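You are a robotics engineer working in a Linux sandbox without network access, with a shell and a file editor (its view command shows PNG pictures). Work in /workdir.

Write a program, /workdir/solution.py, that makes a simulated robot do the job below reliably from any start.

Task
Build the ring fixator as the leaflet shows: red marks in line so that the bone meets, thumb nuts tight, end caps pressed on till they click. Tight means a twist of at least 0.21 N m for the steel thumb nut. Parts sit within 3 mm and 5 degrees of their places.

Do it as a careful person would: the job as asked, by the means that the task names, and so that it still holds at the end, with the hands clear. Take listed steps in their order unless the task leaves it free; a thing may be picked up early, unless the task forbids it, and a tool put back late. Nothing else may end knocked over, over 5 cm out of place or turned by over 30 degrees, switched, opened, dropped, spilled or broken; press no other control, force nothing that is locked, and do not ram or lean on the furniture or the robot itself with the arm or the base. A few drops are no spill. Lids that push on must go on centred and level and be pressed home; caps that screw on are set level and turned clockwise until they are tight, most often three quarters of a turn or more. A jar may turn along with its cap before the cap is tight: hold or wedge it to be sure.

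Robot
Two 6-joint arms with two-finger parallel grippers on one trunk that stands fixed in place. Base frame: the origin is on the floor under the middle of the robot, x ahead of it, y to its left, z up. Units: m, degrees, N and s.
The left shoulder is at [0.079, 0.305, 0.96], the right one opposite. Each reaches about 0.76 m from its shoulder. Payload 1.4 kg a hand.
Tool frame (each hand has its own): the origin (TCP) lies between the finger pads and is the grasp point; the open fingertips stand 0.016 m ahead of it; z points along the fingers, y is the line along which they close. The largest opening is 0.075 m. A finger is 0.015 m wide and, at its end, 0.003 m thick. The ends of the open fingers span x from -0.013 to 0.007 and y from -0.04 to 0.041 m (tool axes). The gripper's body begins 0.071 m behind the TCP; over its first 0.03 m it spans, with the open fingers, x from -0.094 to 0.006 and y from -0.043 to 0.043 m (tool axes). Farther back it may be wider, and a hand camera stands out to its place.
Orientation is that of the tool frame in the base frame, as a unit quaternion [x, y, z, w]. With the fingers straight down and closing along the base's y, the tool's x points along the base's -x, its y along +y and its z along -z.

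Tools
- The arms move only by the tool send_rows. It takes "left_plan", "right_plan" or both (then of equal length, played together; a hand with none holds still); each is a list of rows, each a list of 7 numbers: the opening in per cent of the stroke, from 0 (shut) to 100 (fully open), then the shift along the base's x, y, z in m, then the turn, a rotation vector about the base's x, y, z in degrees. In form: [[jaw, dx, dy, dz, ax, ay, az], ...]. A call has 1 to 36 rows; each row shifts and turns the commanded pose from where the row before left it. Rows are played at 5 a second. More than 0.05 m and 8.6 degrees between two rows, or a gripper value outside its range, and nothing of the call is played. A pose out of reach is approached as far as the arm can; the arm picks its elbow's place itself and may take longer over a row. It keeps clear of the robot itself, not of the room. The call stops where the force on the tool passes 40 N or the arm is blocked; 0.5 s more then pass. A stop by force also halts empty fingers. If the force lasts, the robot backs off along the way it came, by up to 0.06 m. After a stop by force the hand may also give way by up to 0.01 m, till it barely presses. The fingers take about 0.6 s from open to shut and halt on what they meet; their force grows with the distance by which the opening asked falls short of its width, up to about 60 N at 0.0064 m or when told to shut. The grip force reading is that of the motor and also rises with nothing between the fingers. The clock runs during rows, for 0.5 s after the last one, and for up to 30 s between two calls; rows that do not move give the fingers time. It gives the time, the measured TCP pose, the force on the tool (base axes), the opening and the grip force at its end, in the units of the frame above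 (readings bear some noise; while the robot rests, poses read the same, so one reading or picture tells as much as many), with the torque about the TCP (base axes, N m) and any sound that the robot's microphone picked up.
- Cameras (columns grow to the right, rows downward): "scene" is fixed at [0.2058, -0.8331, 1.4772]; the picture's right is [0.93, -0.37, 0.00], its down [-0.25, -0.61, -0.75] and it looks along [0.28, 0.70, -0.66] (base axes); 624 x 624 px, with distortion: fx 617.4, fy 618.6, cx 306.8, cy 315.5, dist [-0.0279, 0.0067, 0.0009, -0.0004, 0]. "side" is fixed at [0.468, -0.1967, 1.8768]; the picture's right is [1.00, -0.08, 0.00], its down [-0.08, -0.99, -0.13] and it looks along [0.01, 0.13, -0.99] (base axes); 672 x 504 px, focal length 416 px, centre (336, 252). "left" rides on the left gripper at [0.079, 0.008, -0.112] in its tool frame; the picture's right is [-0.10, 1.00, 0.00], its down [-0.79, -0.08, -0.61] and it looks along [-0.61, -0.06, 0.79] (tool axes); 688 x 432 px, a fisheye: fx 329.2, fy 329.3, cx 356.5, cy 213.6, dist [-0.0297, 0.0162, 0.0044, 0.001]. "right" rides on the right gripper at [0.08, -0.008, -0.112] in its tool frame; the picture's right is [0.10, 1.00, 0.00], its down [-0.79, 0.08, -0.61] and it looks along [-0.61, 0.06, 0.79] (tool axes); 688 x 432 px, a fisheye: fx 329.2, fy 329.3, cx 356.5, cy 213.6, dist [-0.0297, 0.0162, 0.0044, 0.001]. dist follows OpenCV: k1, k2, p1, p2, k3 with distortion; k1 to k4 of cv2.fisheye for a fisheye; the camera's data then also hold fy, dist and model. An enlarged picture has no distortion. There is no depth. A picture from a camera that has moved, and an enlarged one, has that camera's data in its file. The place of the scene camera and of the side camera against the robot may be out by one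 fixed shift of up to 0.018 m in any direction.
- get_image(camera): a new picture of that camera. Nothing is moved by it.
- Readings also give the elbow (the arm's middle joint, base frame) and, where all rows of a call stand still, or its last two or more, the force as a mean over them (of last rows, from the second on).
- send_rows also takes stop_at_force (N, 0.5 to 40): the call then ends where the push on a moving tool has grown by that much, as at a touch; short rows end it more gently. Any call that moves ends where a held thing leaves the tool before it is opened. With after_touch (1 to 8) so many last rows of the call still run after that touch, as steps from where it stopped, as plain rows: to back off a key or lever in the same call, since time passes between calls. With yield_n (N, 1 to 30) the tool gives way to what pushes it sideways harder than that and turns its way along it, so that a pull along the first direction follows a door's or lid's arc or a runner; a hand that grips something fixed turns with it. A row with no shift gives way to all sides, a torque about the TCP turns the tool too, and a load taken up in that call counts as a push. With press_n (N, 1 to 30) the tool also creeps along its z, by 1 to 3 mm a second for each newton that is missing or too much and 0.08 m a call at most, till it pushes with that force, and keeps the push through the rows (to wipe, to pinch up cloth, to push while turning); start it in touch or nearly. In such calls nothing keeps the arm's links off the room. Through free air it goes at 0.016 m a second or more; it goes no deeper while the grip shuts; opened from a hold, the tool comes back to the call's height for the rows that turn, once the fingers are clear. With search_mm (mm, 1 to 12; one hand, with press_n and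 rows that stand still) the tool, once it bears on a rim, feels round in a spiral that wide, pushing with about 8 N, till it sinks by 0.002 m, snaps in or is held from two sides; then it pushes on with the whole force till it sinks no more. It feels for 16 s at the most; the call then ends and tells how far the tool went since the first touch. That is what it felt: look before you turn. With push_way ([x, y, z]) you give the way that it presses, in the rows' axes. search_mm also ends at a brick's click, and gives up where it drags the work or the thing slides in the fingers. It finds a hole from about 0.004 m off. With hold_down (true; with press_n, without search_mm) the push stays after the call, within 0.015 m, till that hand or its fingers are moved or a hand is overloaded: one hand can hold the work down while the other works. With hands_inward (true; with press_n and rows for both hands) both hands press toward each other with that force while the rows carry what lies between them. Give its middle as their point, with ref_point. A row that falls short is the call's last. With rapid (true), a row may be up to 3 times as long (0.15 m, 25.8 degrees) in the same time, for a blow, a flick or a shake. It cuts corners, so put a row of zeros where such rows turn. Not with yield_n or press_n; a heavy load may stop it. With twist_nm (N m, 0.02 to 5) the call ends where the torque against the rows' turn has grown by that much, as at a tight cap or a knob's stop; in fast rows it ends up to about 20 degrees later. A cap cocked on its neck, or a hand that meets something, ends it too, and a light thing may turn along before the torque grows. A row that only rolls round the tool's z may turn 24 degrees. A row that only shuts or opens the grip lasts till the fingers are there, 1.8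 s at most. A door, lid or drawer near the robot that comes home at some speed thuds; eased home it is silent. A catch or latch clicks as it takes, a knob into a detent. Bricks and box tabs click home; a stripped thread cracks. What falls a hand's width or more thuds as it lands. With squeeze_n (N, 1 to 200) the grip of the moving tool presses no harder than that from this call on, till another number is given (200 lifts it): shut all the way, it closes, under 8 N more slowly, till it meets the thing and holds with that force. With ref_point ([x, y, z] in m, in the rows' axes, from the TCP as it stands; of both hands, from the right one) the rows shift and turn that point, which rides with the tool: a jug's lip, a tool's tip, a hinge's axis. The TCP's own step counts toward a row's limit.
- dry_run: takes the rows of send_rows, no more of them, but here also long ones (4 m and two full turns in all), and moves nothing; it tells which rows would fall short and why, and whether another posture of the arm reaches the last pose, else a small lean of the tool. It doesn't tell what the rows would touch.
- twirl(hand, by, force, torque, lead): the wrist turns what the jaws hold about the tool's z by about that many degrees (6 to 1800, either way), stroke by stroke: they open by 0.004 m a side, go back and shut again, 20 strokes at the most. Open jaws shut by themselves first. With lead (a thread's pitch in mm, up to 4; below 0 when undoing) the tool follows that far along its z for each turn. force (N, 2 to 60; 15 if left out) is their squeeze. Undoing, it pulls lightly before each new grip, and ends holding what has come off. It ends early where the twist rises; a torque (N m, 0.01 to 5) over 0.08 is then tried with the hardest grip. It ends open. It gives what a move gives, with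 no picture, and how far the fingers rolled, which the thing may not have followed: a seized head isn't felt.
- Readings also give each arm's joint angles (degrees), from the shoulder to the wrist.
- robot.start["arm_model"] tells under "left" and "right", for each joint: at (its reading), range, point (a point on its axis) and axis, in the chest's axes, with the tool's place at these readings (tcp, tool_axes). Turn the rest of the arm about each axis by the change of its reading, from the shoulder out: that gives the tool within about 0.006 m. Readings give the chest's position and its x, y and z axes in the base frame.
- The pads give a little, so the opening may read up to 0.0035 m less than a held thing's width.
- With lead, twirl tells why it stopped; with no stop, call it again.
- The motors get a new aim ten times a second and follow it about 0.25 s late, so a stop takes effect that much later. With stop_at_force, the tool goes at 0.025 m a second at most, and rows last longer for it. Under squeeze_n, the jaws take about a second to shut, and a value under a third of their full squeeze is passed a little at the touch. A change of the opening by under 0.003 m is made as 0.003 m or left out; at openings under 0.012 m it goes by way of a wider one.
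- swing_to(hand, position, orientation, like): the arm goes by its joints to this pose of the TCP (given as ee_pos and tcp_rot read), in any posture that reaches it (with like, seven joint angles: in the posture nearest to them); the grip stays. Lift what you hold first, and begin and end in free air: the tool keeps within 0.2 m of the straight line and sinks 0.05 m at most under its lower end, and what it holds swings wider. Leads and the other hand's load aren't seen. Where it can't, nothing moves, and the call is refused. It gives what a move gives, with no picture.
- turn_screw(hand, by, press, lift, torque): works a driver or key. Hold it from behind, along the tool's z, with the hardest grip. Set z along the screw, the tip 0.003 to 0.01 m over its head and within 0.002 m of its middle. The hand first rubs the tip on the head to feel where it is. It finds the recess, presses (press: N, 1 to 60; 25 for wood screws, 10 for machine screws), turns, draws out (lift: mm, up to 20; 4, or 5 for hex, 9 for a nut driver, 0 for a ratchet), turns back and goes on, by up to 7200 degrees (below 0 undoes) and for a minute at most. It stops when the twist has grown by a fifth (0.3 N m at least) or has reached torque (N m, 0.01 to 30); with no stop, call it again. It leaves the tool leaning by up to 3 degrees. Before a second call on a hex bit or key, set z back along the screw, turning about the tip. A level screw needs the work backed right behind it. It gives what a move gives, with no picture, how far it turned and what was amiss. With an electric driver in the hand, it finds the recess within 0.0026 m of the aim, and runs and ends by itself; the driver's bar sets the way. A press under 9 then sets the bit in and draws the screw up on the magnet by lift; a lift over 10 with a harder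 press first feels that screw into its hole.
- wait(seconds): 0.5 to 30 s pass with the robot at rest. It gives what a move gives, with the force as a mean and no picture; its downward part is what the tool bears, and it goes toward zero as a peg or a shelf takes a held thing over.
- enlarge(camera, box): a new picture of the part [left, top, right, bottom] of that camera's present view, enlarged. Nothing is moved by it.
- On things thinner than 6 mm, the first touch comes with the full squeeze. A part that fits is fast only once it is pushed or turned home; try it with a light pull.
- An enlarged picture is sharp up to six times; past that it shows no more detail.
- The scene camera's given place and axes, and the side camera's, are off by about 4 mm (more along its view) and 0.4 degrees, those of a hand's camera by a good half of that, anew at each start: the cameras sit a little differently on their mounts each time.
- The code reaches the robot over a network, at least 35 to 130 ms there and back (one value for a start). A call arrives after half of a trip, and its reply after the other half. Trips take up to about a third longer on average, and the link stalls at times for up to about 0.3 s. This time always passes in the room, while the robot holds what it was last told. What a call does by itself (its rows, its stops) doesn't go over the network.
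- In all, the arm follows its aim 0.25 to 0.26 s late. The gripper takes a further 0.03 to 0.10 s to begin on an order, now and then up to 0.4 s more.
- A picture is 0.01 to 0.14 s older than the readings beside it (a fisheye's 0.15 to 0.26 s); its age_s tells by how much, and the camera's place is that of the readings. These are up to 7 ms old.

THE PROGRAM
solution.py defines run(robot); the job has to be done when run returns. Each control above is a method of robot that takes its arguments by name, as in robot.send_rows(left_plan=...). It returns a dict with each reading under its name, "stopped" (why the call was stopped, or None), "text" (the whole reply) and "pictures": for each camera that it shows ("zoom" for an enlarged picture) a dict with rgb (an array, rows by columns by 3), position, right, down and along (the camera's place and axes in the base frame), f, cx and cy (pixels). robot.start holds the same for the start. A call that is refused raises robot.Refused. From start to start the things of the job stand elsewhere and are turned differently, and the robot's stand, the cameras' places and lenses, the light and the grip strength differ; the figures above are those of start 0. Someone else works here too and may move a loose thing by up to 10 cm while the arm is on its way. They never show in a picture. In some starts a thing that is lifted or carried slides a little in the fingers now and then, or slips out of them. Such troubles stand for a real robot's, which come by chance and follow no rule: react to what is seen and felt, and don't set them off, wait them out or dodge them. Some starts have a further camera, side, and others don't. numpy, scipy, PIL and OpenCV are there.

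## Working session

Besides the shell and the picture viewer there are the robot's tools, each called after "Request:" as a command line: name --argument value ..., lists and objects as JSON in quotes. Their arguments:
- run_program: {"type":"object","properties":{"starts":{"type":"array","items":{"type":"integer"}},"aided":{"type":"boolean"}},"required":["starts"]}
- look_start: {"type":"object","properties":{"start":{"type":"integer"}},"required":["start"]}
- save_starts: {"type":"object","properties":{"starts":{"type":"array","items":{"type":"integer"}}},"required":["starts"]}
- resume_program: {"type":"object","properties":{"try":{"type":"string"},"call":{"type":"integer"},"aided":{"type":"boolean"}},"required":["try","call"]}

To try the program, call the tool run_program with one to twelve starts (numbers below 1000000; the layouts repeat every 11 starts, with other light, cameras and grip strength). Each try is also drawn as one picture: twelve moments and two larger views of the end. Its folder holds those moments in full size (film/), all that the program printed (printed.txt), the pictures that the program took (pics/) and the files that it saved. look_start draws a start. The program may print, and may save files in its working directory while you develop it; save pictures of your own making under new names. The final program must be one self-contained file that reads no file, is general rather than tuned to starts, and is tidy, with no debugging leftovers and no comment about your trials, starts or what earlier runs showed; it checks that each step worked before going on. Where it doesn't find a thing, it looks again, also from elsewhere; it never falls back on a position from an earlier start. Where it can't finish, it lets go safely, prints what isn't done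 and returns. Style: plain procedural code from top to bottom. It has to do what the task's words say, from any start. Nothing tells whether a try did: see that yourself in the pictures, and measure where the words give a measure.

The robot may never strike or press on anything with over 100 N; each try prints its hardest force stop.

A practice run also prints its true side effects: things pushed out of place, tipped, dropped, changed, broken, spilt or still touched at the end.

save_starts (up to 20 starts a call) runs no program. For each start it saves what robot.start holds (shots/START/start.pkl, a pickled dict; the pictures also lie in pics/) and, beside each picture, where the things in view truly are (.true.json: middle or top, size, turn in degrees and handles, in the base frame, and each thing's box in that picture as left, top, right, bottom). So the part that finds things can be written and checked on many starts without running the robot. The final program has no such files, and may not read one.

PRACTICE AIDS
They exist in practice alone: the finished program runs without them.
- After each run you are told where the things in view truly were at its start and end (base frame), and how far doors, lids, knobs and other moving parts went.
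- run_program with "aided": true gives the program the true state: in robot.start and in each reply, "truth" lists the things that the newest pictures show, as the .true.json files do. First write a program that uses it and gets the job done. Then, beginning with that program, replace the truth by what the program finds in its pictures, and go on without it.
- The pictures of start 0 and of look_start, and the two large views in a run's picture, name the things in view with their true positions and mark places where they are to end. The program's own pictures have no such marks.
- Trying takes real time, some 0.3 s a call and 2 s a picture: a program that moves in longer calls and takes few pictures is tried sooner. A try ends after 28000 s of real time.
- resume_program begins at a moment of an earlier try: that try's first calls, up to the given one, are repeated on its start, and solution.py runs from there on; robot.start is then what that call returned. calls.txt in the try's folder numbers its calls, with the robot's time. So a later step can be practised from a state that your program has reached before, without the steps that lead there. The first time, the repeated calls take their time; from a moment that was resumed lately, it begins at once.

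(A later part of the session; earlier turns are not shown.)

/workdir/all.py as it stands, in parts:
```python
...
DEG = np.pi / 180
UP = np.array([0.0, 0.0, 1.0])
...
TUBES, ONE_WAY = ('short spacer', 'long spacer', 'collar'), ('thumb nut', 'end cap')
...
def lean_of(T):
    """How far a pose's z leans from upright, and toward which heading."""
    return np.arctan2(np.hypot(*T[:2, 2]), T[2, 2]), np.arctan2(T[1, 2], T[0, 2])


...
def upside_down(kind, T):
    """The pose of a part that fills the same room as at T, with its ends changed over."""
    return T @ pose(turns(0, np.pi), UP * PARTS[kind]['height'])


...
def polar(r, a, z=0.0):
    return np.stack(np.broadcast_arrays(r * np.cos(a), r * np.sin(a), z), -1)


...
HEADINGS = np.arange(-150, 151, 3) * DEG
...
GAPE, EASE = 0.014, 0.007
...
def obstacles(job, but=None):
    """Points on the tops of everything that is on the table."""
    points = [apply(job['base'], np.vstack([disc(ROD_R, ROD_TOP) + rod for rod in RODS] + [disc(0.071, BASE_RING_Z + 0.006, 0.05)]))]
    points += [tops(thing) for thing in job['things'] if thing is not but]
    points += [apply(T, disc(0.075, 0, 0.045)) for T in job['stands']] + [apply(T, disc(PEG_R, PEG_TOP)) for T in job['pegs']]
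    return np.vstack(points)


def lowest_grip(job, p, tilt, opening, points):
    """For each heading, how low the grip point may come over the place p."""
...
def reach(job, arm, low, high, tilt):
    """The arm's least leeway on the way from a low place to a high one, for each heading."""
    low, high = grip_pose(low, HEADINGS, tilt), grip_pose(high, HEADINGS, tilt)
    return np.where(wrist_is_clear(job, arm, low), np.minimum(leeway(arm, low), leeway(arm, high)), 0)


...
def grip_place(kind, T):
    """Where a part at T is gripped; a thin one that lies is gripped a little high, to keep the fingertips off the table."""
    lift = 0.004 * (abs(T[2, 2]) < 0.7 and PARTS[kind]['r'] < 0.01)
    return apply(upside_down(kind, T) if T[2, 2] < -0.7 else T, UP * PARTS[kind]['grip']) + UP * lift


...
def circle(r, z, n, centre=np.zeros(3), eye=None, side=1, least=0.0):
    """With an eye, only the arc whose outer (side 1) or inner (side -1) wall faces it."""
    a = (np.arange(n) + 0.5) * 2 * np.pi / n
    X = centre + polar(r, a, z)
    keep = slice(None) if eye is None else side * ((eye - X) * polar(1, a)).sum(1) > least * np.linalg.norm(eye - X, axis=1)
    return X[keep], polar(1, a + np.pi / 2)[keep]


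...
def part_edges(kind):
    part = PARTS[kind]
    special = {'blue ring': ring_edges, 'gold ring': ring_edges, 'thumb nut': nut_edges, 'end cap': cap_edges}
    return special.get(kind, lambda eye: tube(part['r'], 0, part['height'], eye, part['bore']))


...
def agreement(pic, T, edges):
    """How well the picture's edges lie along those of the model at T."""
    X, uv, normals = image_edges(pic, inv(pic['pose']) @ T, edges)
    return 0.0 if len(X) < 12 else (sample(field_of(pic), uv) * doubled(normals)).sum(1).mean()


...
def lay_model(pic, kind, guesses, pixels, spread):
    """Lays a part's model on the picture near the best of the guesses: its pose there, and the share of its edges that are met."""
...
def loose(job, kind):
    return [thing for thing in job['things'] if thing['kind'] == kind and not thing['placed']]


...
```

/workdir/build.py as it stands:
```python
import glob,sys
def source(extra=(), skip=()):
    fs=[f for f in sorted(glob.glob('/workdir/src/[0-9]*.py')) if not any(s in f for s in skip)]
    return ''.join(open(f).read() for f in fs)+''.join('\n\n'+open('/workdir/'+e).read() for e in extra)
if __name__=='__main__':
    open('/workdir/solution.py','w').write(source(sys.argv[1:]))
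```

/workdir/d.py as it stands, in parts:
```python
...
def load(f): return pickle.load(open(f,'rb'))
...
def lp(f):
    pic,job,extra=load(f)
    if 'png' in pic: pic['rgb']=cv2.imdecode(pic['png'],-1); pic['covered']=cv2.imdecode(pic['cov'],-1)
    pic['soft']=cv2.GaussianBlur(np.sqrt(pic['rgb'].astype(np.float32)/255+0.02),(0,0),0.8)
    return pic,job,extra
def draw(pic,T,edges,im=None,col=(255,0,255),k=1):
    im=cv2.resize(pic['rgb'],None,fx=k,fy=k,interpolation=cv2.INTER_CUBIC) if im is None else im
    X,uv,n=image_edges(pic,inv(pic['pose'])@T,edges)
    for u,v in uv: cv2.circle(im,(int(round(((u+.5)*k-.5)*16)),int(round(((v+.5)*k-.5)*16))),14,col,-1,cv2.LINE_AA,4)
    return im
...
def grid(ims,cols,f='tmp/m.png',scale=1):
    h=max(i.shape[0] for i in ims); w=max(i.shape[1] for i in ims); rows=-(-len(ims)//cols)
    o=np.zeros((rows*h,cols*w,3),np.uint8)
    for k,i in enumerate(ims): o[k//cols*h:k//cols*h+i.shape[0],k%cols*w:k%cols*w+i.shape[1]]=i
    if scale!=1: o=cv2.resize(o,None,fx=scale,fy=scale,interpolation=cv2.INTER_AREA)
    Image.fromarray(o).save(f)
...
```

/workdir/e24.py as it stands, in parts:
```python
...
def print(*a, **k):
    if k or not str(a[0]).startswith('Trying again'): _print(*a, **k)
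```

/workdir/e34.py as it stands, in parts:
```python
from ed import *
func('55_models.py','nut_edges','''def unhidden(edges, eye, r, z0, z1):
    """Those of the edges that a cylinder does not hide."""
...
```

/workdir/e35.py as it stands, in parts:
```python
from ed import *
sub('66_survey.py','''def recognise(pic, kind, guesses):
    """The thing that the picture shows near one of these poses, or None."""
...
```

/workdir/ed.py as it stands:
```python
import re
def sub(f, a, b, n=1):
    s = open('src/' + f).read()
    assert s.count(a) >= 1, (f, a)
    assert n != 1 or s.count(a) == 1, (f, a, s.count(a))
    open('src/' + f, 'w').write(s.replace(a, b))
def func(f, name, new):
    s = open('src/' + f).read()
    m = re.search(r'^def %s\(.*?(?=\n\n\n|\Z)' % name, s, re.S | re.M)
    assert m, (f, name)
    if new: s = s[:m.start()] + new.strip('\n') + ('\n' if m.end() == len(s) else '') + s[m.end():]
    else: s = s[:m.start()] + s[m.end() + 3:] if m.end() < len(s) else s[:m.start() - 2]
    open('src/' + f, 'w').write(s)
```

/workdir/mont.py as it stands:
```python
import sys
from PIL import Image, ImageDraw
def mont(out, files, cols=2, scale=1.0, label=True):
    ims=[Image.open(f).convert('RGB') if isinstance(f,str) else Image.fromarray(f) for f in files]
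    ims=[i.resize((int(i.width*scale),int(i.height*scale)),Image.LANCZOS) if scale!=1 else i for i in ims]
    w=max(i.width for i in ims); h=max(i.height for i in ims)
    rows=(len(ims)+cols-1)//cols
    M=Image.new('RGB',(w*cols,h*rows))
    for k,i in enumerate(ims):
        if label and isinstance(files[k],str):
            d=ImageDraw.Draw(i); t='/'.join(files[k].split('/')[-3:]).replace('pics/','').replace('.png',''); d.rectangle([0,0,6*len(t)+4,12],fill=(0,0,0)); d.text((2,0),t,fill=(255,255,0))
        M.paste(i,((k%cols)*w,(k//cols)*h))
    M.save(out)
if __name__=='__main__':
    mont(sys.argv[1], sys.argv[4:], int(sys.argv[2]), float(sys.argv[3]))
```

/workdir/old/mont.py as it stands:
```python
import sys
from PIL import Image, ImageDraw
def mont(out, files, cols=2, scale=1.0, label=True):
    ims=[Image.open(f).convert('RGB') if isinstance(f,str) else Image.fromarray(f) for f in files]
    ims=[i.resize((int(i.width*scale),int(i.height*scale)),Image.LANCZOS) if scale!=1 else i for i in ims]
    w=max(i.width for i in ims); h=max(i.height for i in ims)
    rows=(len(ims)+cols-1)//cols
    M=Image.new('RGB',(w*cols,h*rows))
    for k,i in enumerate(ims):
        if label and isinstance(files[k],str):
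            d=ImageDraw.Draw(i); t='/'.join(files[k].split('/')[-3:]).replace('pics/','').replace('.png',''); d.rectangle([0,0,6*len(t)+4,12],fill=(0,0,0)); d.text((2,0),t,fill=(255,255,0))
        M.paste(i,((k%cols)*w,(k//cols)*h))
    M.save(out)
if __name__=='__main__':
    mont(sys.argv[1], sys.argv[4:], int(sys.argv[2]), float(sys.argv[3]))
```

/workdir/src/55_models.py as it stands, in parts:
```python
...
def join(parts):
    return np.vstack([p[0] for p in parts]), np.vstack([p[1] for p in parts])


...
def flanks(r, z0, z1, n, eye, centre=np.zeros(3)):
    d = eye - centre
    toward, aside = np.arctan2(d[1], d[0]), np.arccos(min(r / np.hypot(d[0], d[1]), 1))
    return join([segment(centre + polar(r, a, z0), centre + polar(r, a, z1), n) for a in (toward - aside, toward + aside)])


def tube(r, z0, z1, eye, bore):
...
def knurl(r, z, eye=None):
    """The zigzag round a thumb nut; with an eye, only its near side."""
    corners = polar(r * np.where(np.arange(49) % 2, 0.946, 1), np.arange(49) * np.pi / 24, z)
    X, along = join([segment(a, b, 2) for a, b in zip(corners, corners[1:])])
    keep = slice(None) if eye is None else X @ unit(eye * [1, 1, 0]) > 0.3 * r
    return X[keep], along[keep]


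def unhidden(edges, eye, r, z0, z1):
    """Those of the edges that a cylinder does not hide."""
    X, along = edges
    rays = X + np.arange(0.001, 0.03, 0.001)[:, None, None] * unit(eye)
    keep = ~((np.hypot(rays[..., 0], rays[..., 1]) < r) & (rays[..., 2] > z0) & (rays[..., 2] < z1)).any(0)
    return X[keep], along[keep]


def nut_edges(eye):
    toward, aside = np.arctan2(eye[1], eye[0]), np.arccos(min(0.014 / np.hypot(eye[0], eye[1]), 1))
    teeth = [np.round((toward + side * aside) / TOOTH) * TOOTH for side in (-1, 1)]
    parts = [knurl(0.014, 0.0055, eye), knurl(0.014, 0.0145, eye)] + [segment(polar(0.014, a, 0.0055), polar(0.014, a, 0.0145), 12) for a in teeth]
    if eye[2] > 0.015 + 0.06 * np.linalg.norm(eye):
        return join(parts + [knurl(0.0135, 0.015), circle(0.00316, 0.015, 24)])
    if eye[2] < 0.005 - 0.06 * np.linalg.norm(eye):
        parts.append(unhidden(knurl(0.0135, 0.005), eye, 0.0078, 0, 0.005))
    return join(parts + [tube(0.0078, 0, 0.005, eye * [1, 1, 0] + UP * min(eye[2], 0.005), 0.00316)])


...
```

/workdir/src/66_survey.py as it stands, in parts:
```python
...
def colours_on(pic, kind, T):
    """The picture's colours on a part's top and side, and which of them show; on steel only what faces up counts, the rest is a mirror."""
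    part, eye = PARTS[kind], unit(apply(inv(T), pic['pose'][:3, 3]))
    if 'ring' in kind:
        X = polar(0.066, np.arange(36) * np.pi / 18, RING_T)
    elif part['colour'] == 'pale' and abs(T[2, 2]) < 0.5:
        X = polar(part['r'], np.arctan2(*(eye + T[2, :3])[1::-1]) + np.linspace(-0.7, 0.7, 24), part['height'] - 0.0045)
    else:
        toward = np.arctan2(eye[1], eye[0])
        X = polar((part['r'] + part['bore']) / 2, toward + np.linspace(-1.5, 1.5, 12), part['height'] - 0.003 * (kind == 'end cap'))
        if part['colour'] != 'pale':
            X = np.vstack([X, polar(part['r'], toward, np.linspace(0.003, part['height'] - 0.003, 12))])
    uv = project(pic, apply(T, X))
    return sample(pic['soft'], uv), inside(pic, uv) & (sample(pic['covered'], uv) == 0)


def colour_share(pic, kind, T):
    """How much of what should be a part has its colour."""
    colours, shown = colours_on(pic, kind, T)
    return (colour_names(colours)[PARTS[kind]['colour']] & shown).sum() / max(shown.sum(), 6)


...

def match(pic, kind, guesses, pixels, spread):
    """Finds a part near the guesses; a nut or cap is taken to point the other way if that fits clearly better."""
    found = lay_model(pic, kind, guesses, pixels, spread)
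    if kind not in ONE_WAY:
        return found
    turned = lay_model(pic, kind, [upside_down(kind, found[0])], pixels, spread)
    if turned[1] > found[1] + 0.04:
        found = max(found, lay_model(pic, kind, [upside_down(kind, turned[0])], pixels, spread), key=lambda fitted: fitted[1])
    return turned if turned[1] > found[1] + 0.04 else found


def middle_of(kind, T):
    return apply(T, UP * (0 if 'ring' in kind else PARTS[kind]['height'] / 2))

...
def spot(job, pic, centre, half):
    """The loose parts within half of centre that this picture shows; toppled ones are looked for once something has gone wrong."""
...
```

View /workdir/tmp/m.png

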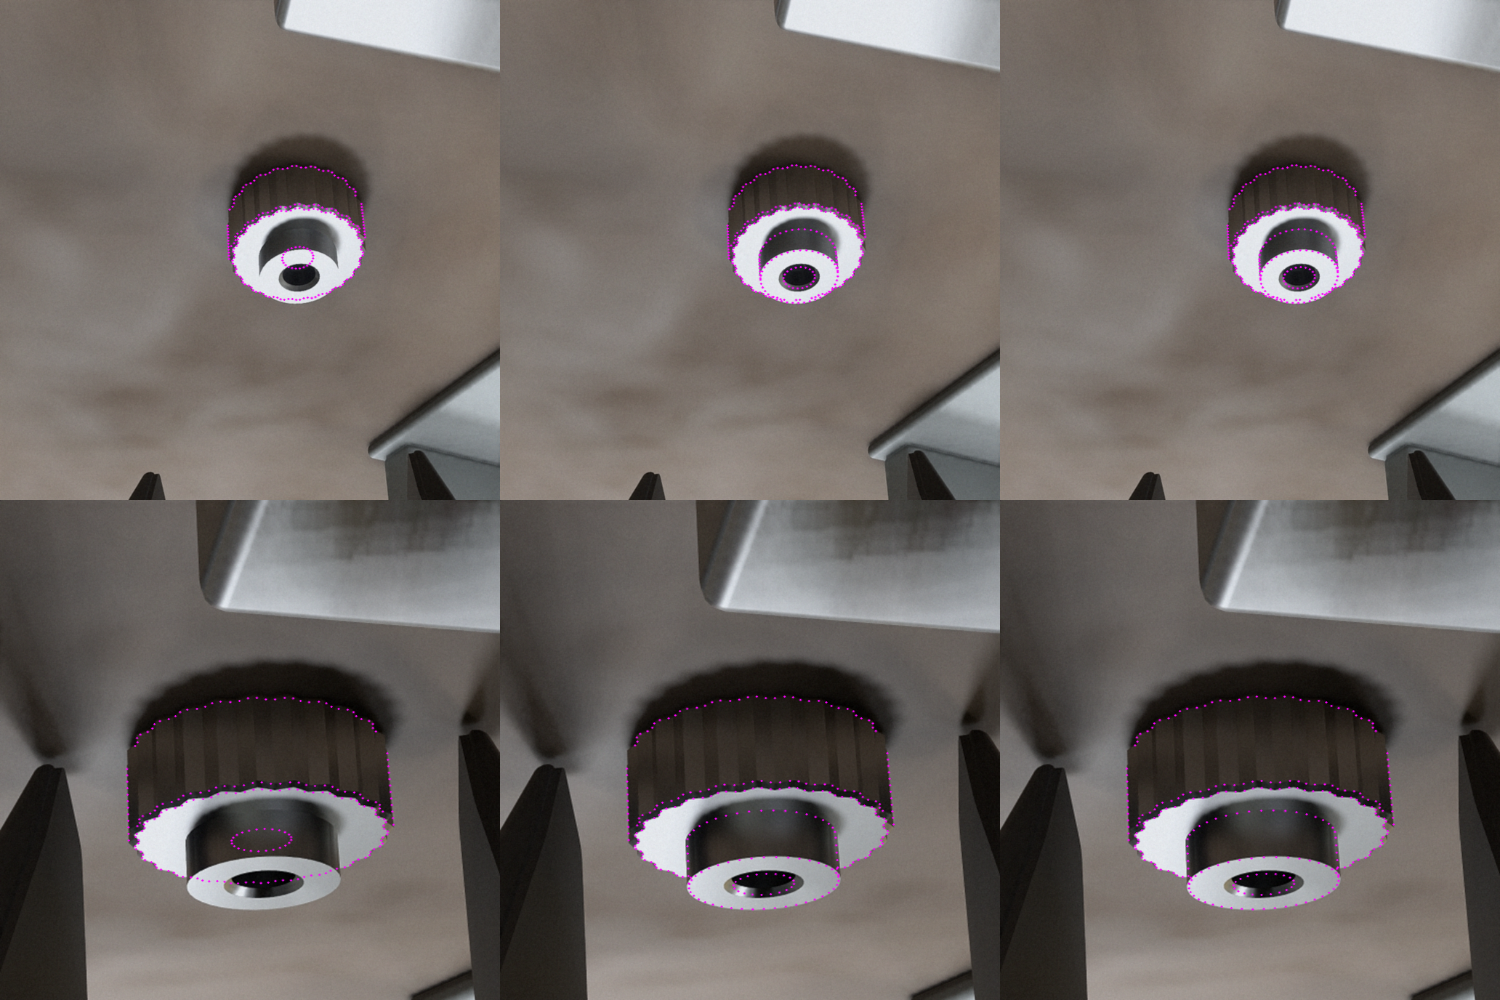

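```bash
cd /workdir; cat > t95.py <<'E'
from d import *
pic,job,ex=lp('runs/041_start107/p_0515_spot.pkl')
t=loose(job,'collar')[0]; T=t['pose']; print(T, np.array(lean_of(T))/DEG, t['share'])
print([s[:3,3] for s in job['stands']], job['base'][:3,3])
pts=obstacles(job,t)
for T_ in (T,upside_down('collar',T)):
  p=grip_place('collar',T_); lean,toward=lean_of(T_)
  for arm in job['arms'].values():
    for slant in range(-40,66,15):
        free=lowest_grip(job,p,slant*DEG,0.017+GAPE,pts)<=p[2]; r=reach(job,arm,p,p+UP*0.04,slant*DEG)
        ok=free&(r>0)
        print(arm['hand'],slant,round(toward/DEG),'reach',(HEADINGS[r>0]/DEG).round()[[0,-1]] if (r>0).any() else None,'ok',(HEADINGS[ok]/DEG).round().astype(int).tolist())
  break
ims=[]
for n in ('0427','0511','0513','0517'):
    pic,j,ex=lp('runs/041_start107/p_%s_spot.pkl'%n); im=draw(pic,T,part_edges('collar')); ims.append(cv2.resize(im,None,fx=700/max(im.shape),fy=700/max(im.shape),interpolation=cv2.INTER_AREA))
grid(ims,2)
E
python3 t95.py
```

```text
[[ 0.6744  0.3961 -0.6231  0.6992]
 [ 0.5439  0.3041  0.7821 -0.0702]
 [ 0.4993 -0.8664 -0.0104  0.7524]
 [ 0.      0.      0.      1.    ]] [ 90.5936 128.5441] 0.701063829787234
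[array([0.5564, 0.2949, 0.7782]), array([ 0.5982, -0.1003,  0.778 ])] [0.5402 0.094  0.7383]
left -40 129 reach None ok []
left -25 129 reach None ok []
left -10 129 reach None ok []
left 5 129 reach None ok []
left 20 129 reach None ok []
left 35 129 reach None ok []
left 50 129 reach None ok []
left 65 129 reach [-48. -12.] ok []
right -40 129 reach None ok []
right -25 129 reach None ok []
right -10 129 reach None ok []
right 5 129 reach None ok []
right 20 129 reach None ok []
right 35 129 reach None ok []
right 50 129 reach [-6. 48.] ok []
right 65 129 reach [-24.  66.] ok []
```

View /workdir/tmp/m.png

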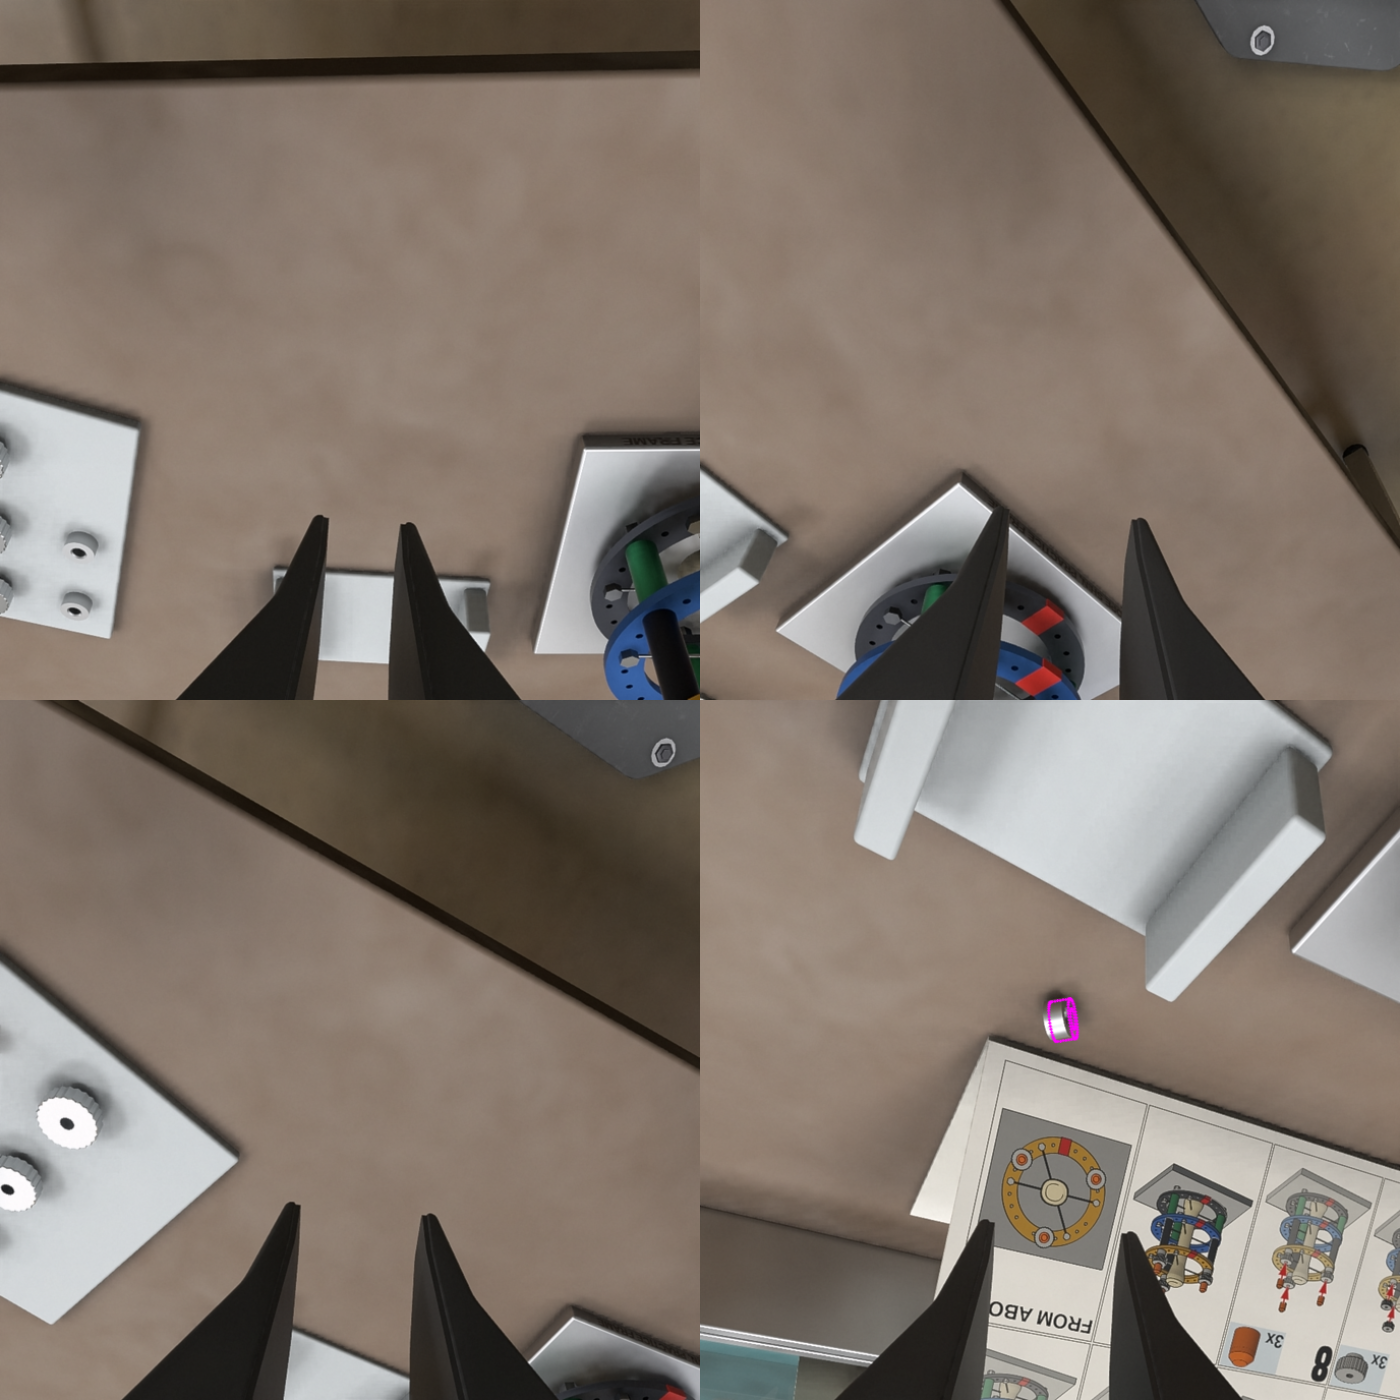

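```bash
cd /workdir; cat > t96.py <<'E'
from d import *
import sys
# collect nut pictures
out=[]
for f in sorted(glob.glob('runs/0[34][0-9]_*/p_*_locate.pkl')):
    if int(f[5:8])<33: continue
    pic,job,ex=load(f)
    if ex.get('kind')=='thumb nut': out.append((f,round(float(ex['T'][2,2]),2),round(float(ex['share']),2)))
pickle.dump(out,open('tmp/nuts.pkl','wb'))
print(len(out)); print([o for o in out if o[1]<0.9 or o[2]<0.86])
E
python3 t96.py
```

```text
268
[('runs/034_start100/p_0417_locate.pkl', 1.0, 0.13), ('runs/037_start98/p_0616_locate.pkl', -1.0, 0.86), ('runs/037_start98/p_0620_locate.pkl', -1.0, 0.82), ('runs/037_start98/p_0636_locate.pkl', -0.0, 0.89), ('runs/037_start98/p_0680_locate.pkl', 0.0, 0.82), ('runs/039_start108/p_0440_locate.pkl', -1.0, 0.61), ('runs/039_start112/p_0471_locate.pkl', -1.0, 0.21), ('runs/041_start105/p_0601_locate.pkl', -1.0, 0.32), ('runs/041_start105/p_0621_locate.pkl', 1.0, 0.82), ('runs/041_start105/p_0626_locate.pkl', 1.0, 0.85), ('runs/041_start106/p_0925_locate.pkl', 0.01, 0.88), ('runs/041_start106/p_0929_locate.pkl', 0.0, 0.77), ('runs/041_start108/p_0457_locate.pkl', 0.0, 0.91), ('runs/041_start108/p_0461_locate.pkl', 0.0, 0.85), ('runs/041_start109/p_0644_locate.pkl', 0.05, 0.65), ('runs/041_start109/p_0648_locate.pkl', 0.11, 0.54), ('runs/041_start110/p_0849_locate.pkl', 0.01, 0.82), ('runs/041_start110/p_0853_locate.pkl', 0.01, 0.87), ('runs/041_start110/p_0975_locate.pkl', 0.01, 0.83), ('runs/041_start110/p_0979_locate.pkl', 0.01, 0.87), ('runs/041_start110/p_1015_locate.pkl', 0.01, 0.91), ('runs/041_start110/p_1021_locate.pkl', 0.01, 0.91), ('runs/041_start110/p_1025_locate.pkl', 0.01, 0.85), ('runs/041_start111/p_0626_locate.pkl', 0.0, 0.86), ('runs/041_start111/p_0629_locate.pkl', 0.0, 0.76)]
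```

```bash
cd /workdir; cat > t97.py <<'E'
from d import *
out=load('tmp/nuts.pkl'); ims=[]
for f,c,s in out:
    if c<0.9 and s>0.5 or '041_start105/p_062' in f:
        pic,job,ex=lp(f); uv=ex['uv']; m=uv.mean(0); h=int(np.ptp(uv,axis=0).max()*0.7)
        im=cv2.copyMakeBorder(pic['rgb'],h,h,h,h,cv2.BORDER_CONSTANT)
        im=im[int(m[1]):int(m[1])+2*h,int(m[0]):int(m[0])+2*h]; k=300/(2*h); im=cv2.resize(im,(300,300),interpolation=cv2.INTER_CUBIC)
        for u,v in (uv-np.floor(m)+h+.5)*k-.5: cv2.circle(im,(int(round(u)),int(round(v))),0,(255,0,255),-1)
        cv2.putText(im,f[5:8]+f[14:24]+' %.2f'%s,(2,14),0,0.5,(255,255,0)); ims.append(im)
grid(ims,6)
E
python3 t97.py
```

```text
(no output)
```

View /workdir/tmp/m.png

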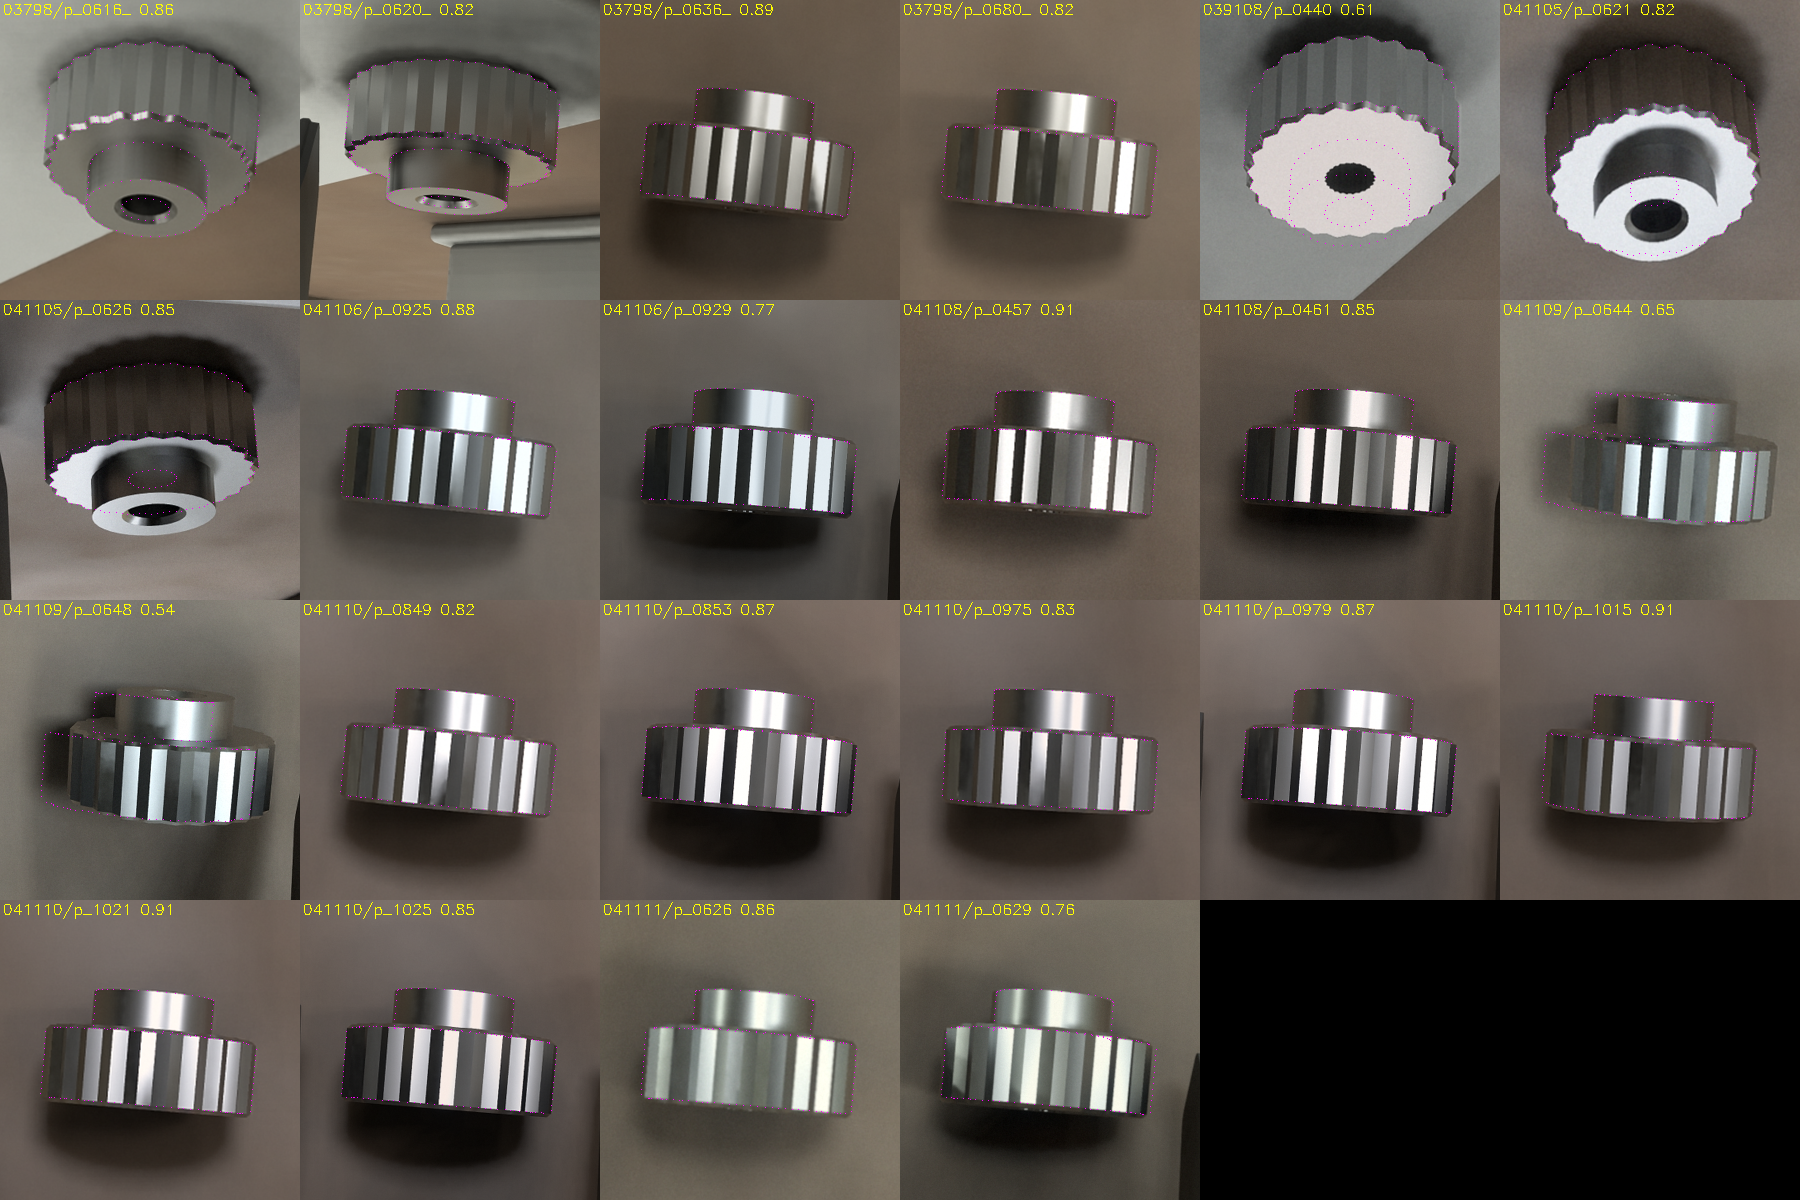

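```bash
cd /workdir; cat > ed1.py <<'E'
from ed import *
sub('55_models.py','''    if eye[2] < 0.005 - 0.06 * np.linalg.norm(eye):
        parts.append(unhidden(knurl(0.0135, 0.005), eye, 0.0078, 0, 0.005))
    return join(parts + [tube(0.0078, 0, 0.005, eye * [1, 1, 0] + UP * min(eye[2], 0.005), 0.00316)])
''','''    if eye[2] < -0.1 * np.linalg.norm(eye):
        return join(parts + [unhidden(knurl(0.0135, 0.005), eye, 0.0078, 0, 0.005), flanks(0.0078, 0, 0.005, 8, eye),
                             circle(0.0078, 0, 60), circle(0.0041, 0, 36)])
    return join(parts + [tube(0.0078, 0, 0.005, eye * [1, 1, 0] + UP * min(eye[2], 0.005), 0.0041)])
''')
E
python3 ed1.py; cat > t98.py <<'E'
from d import *
out=load('tmp/nuts.pkl'); rng=np.random.default_rng(0); kind='thumb nut'
inv_=['037_start98/p_0616','037_start98/p_0620','041_start105/p_0621','041_start105/p_0626']
sel=[o for o in out if any(i in o[0] for i in inv_)]+[o for o in out if abs(o[1])<0.3][::2]+[out[i] for i in rng.choice(len(out),24,replace=False) if out[i][1]>0.9]
for f,c,s in sel:
    pic,job,ex=lp(f); T=ex['T']
    if T[2,2]<-0.5: T=upside_down(kind,T)
    px=pic['f']*0.008/np.linalg.norm(T[:3,3]-pic['pose'][:3,3])
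    a=lay_model(pic,kind,[T],px,0.005); b=lay_model(pic,kind,[upside_down(kind,a[0])],px,0.005)
    res=[]
    for r in (0.0039,0.0041,0.0043): res.append(round(float(agreement(pic,b[0],lambda eye:circle(r,0,36))),2))
    print(f[5:-11],'INV' if any(i in f for i in inv_) else c,'share %.2f %.2f'%(a[1],b[1]),'agree %.2f %.2f'%tuple(agreement(pic,x[0],nut_edges) for x in (a,b)),
      'bore %.2f'%agreement(pic,a[0],lambda eye:circle(0.00316,0.015,24)),res,'rim %.2f'%agreement(pic,b[0],lambda eye:circle(0.0078,0,36)),flush=True)
E
python3 t98.py
```

```text
037_start98/p_0616 INV share 0.80 0.92 agree 0.46 0.62 bore -0.00 [0.71, 0.82, 0.86] rim 0.71
037_start98/p_0620 INV share 0.80 0.87 agree 0.62 0.79 bore -0.02 [0.52, 0.69, 0.72] rim 0.92
041_start105/p_0621 INV share 0.83 0.82 agree 0.73 0.81 bore 0.20 [0.97, 0.98, 0.99] rim 0.75
041_start105/p_0626 INV share 0.85 0.80 agree 0.63 0.88 bore -0.03 [0.77, 0.9, 0.92] rim 0.96
037_start98/p_0636 -0.0 share 0.87 0.76 agree 0.54 0.47 bore 0.46 [-0.02, -0.02, -0.02] rim -0.03
041_start106/p_0925 0.01 share 0.87 0.81 agree 0.66 0.55 bore 0.93 [0.31, 0.32, 0.31] rim 0.24
041_start108/p_0457 0.0 share 0.90 0.82 agree 0.58 0.51 bore 0.39 [0.16, 0.15, 0.15] rim 0.18
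041_start109/p_0644 0.05 share 0.68 0.51 agree 0.56 0.41 bore -0.52 [-0.01, -0.01, -0.02] rim 0.01
041_start110/p_0849 0.01 share 0.81 0.59 agree 0.61 0.49 bore 0.91 [0.03, 0.03, 0.03] rim 0.05
041_start110/p_0975 0.01 share 0.82 0.77 agree 0.69 0.55 bore 0.82 [0.01, 0.01, 0.01] rim 0.02
041_start110/p_1015 0.01 share 0.90 0.65 agree 0.65 0.52 bore -0.34 [0.14, 0.15, 0.16] rim 0.31
041_start110/p_1025 0.01 share 0.86 0.80 agree 0.68 0.54 bore 0.97 [0.02, 0.03, 0.03] rim 0.00
041_start111/p_0629 0.0 share 0.73 0.59 agree 0.52 0.46 bore 0.48 [0.34, 0.33, 0.33] rim 0.29
041_start111/p_0756 1.0 share 0.96 0.63 agree 0.83 0.51 bore 0.98 [0.11, 0.12, 0.15] rim 0.07
033_start78/p_0390 1.0 share 0.99 0.66 agree 0.81 0.51 bore 0.97 [0.09, 0.1, 0.12] rim -0.00
033_start80/p_0755 1.0 share 0.98 0.63 agree 0.75 0.46 bore 0.97 [0.11, 0.12, 0.14] rim -0.01
033_start81/p_0983 1.0 share 0.99 0.68 agree 0.78 0.48 bore 0.98 [0.13, 0.16, 0.18] rim 0.00
041_start109/p_0427 1.0 share 0.96 0.62 agree 0.77 0.43 bore 0.95 [-0.06, -0.06, -0.05] rim 0.00
033_start92/p_0873 1.0 share 0.95 0.62 agree 0.77 0.48 bore 0.98 [0.13, 0.16, 0.2] rim -0.02
039_start106/p_0902 1.0 share 0.95 0.61 agree 0.68 0.41 bore 0.96 [0.11, 0.12, 0.13] rim -0.02
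034_start102/p_0874 1.0 share 0.97 0.61 agree 0.85 0.52 bore 0.93 [-0.04, -0.04, -0.04] rim -0.07
034_start101/p_0440 1.0 share 0.94 0.56 agree 0.62 0.44 bore 0.88 [-0.0, -0.0, -0.0] rim 0.00
038_start100/p_0533 1.0 share 0.97 0.66 agree 0.84 0.52 bore 0.97 [0.11, 0.1, 0.11] rim 0.09
033_start78/p_0697 1.0 share 0.98 0.67 agree 0.82 0.53 bore 0.96 [0.11, 0.1, 0.12] rim 0.06
034_start102/p_0703 1.0 share 0.95 0.62 agree 0.74 0.47 bore 0.96 [0.11, 0.11, 0.13] rim 0.05
041_start106/p_0458 1.0 share 0.97 0.66 agree 0.71 0.47 bore 0.94 [0.16, 0.16, 0.15] rim 0.15
039_start105/p_0441 1.0 share 0.98 0.64 agree 0.82 0.55 bore 0.94 [-0.03, -0.03, -0.04] rim -0.01
036_start95/p_0538 1.0 share 0.95 0.64 agree 0.79 0.51 bore 0.96 [0.04, 0.02, 0.02] rim -0.01
039_start108/p_0450 1.0 share 0.94 0.67 agree 0.74 0.53 bore 0.93 [0.1, 0.09, 0.13] rim 0.06
041_start111/p_0472 1.0 share 0.97 0.61 agree 0.83 0.50 bore 0.95 [-0.14, -0.13, -0.13] rim -0.08
039_start109/p_0780 1.0 share 0.95 0.64 agree 0.66 0.39 bore 0.96 [0.2, 0.16, 0.14] rim -0.00
039_start112/p_0973 1.0 share 0.97 0.63 agree 0.77 0.46 bore 0.98 [0.1, 0.09, 0.08] rim 0.01
037_start98/p_0479 1.0 share 0.92 0.63 agree 0.61 0.34 bore 0.96 [0.13, 0.1, 0.08] rim 0.01
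041_start110/p_0694 1.0 share 0.98 0.61 agree 0.79 0.54 bore 0.92 [-0.03, -0.03, -0.03] rim -0.03
039_start112/p_0788 1.0 share 0.97 0.61 agree 0.83 0.52 bore 0.98 [0.11, 0.13, 0.16] rim 0.02
```

```bash
cd /workdir; cat > ed1.py <<'E'
from ed import *
sub('55_models.py','circle(0.0041, 0, 36)','circle(0.0043, 0, 36)')
sub('55_models.py','0.005), 0.0041)','0.005), 0.0043)')
func('66_survey.py','match','''def match(pic, kind, guesses, pixels, spread):
    """Finds a part near the guesses; a nut or cap is taken to point the other way if that fits clearly better."""
    def merit(fitted):
        return fitted[1] + 2 * agreement(pic, fitted[0], part_edges(kind))

    found = lay_model(pic, kind, guesses, pixels, spread)
    if kind not in ONE_WAY:
        return found
    turned = lay_model(pic, kind, [upside_down(kind, found[0])], pixels, spread)
    if merit(turned) > merit(found) + 0.07:
        found = max(found, lay_model(pic, kind, [upside_down(kind, turned[0])], pixels, spread), key=merit)
    return turned if merit(turned) > merit(found) + 0.07 else found
''')
sub('66_survey.py','''        X = polar((part['r'] + part['bore']) / 2, toward + np.linspace(-1.5, 1.5, 12), part['height'] - 0.003 * (kind == 'end cap'))
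''','''        r, z = (0.006, 0) if T[2, 2] < -0.5 else ((part['r'] + part['bore']) / 2, part['height'] - 0.003 * (kind == 'end cap'))
        X = polar(r, toward + np.linspace(-1.5, 1.5, 12), z)
''')
E
python3 ed1.py; cat > t99.py <<'E'
from d import *
out=[]
for f in sorted(glob.glob('runs/0[234][0-9]_*/p_*_locate.pkl')):
    if int(f[5:8])<28: continue
    pic,job,ex=load(f)
    if ex.get('kind')=='end cap': out.append((f,round(float(ex['T'][2,2]),2),round(float(ex['share']),2)))
rng=np.random.default_rng(0); kind='end cap'; print(len(out))
sel=[o for o in out if o[1]<0.9 and o[2]>0.5]+[out[i] for i in rng.choice(len(out),24,replace=False) if out[i][1]>0.9]
for f,c,s in sel:
    pic,job,ex=lp(f); T=ex['T']
    px=pic['f']*0.008/np.linalg.norm(T[:3,3]-pic['pose'][:3,3])
    a=lay_model(pic,kind,[T],px,0.005); b=lay_model(pic,kind,[upside_down(kind,a[0])],px,0.005)
    g=[agreement(pic,x[0],cap_edges) for x in (a,b)]
    print(f[5:-11],c,'share %.2f %.2f'%(a[1],b[1]),'agree %.2f %.2f'%tuple(g),'merit %+.2f'%(b[1]-a[1]+2*(g[1]-g[0])),'col %.2f'%colour_share(pic,kind,a[0]),flush=True)
pic,job,ex=lp('runs/041_start105/p_0618_spot.pkl')
print([(t['kind'],t['share'],t['pose'][:3,3],t['pose'][2,2]) for t in spot(job,pic,ex['centre'],0.16)])
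for f in ['037_start98/p_0616','037_start98/p_0620','041_start105/p_0621','041_start105/p_0626']:
    pic,job,ex=lp('runs/'+f+'_locate.pkl'); T=ex['T']; kind='thumb nut'
    for T in (T,upside_down(kind,T)):
        U,s=match(pic,kind,[T],pic['f']*0.008/np.linalg.norm(T[:3,3]-pic['pose'][:3,3]),0.005); print(f,round(U[2,2],2),U[:3,3],round(s,2),colour_share(pic,kind,U))
E
python3 t99.py
```

```text
373
029_start65/p_0963 0.05 share 1.00 0.86 agree 0.86 0.74 merit -0.38 col 1.00
029_start65/p_0967 0.04 share 0.95 0.78 agree 0.85 0.64 merit -0.59 col 1.00
029_start65/p_1017 0.05 share 0.79 0.79 agree 0.75 0.58 merit -0.35 col 1.00
029_start65/p_1020 0.04 share 0.84 0.80 agree 0.78 0.65 merit -0.31 col 1.00
029_start65/p_1041 0.03 share 0.94 0.87 agree 0.77 0.64 merit -0.33 col 1.00
029_start65/p_1047 0.02 share 0.95 0.80 agree 0.79 0.65 merit -0.43 col 1.00
029_start66/p_1369 0.02 share 0.96 0.82 agree 0.84 0.69 merit -0.42 col 1.00
029_start66/p_1375 0.03 share 0.94 0.73 agree 0.87 0.63 merit -0.68 col 1.00
029_start66/p_1420 0.04 share 0.96 0.86 agree 0.85 0.78 merit -0.24 col 1.00
029_start66/p_1424 0.04 share 0.96 0.84 agree 0.88 0.79 merit -0.29 col 1.00
029_start66/p_1441 0.04 share 0.96 0.58 agree 0.77 0.49 merit -0.93 col 1.00
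029_start66/p_1445 0.04 share 0.96 0.75 agree 0.85 0.71 merit -0.49 col 1.00
033_start93/p_1207 0.06 share 0.95 0.66 agree 0.84 0.63 merit -0.70 col 0.54
033_start93/p_1211 0.06 share 0.99 0.71 agree 0.85 0.56 merit -0.87 col 0.54
033_start93/p_1239 -1.0 share 0.83 1.00 agree 0.79 0.94 merit +0.47 col 0.50
033_start93/p_1245 -1.0 share 0.79 0.97 agree 0.79 0.93 merit +0.47 col 0.50
033_start93/p_1262 -0.32 share 0.55 0.93 agree 0.38 0.78 merit +1.18 col 0.96
033_start93/p_1282 -0.02 share 0.85 0.97 agree 0.51 0.75 merit +0.58 col 0.96
033_start93/p_1285 -0.05 share 0.88 0.97 agree 0.67 0.77 merit +0.29 col 0.96
033_start93/p_1346 0.01 share 0.90 0.66 agree 0.81 0.61 merit -0.64 col 0.54
033_start93/p_1351 0.01 share 0.97 0.72 agree 0.82 0.67 merit -0.56 col 0.96
041_start109/p_1090 1.0 share 1.00 0.71 agree 0.93 0.72 merit -0.71 col 1.00
033_start92/p_1065 1.0 share 0.97 0.74 agree 0.93 0.74 merit -0.61 col 1.00
034_start101/p_1069 1.0 share 0.99 0.75 agree 0.82 0.57 merit -0.74 col 0.88
028_start55/p_0991 1.0 share 0.99 0.71 agree 0.84 0.64 merit -0.69 col 1.00
028_start56/p_1485 1.0 share 0.97 0.75 agree 0.92 0.76 merit -0.55 col 0.88
028_start61/p_0971 1.0 share 0.98 0.73 agree 0.93 0.73 merit -0.65 col 1.00
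039_start112/p_1219 1.0 share 0.97 0.73 agree 0.92 0.73 merit -0.62 col 1.00
034_start101/p_1105 1.0 share 0.96 0.72 agree 0.82 0.61 merit -0.66 col 1.00
030_start69/p_1134 1.0 share 0.98 0.69 agree 0.87 0.65 merit -0.72 col 1.00
030_start67/p_0803 1.0 share 0.98 0.74 agree 0.93 0.73 merit -0.65 col 1.00
033_start93/p_1179 1.0 share 0.99 0.66 agree 0.86 0.66 merit -0.75 col 1.00
028_start55/p_1080 1.0 share 0.96 0.74 agree 0.81 0.60 merit -0.64 col 1.00
030_start68/p_1220 1.0 share 0.96 0.69 agree 0.82 0.60 merit -0.71 col 1.00
039_start108/p_1115 1.0 share 0.98 0.68 agree 0.84 0.62 merit -0.73 col 1.00
033_start94/p_0965 1.0 share 0.98 0.80 agree 0.87 0.64 merit -0.66 col 0.96
033_start89/p_0872 1.0 share 0.97 0.74 agree 0.93 0.71 merit -0.66 col 1.00
034_start104/p_1124 1.0 share 0.99 0.69 agree 0.92 0.68 merit -0.79 col 1.00
033_start94/p_0922 1.0 share 0.99 0.74 agree 0.86 0.67 merit -0.63 col 0.92
034_start96/p_1064 1.0 share 0.99 0.70 agree 0.85 0.62 merit -0.73 col 1.00
039_start107/p_1135 1.0 share 0.96 0.72 agree 0.94 0.74 merit -0.65 col 1.00
033_start89/p_0904 1.0 share 0.98 0.68 agree 0.86 0.62 merit -0.77 col 1.00
041_start108/p_1192 1.0 share 0.98 0.76 agree 0.93 0.73 merit -0.63 col 1.00
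039_start106/p_1116 1.0 share 0.96 0.74 agree 0.92 0.76 merit -0.53 col 1.00
[('thumb nut', np.float64(0.8363636363636363), array([0.4219, 0.1072, 0.7473]), np.float64(1.0))]
037_start98/p_0616 -1.0 [ 0.4655 -0.154   0.7618] 0.92 1.0
037_start98/p_0616 -1.0 [ 0.4655 -0.154   0.7618] 0.92 1.0
037_start98/p_0620 -1.0 [ 0.466  -0.1556  0.7619] 0.84 1.0
037_start98/p_0620 -1.0 [ 0.466  -0.1556  0.7619] 0.85 1.0
041_start105/p_0621 -1.0 [0.4282 0.1153 0.7548] 0.8 1.0
041_start105/p_0621 -1.0 [0.4282 0.1153 0.7548] 0.81 1.0
041_start105/p_0626 -1.0 [0.4286 0.1152 0.7549] 0.73 1.0
041_start105/p_0626 -1.0 [0.4286 0.1152 0.7549] 0.73 1.0
```

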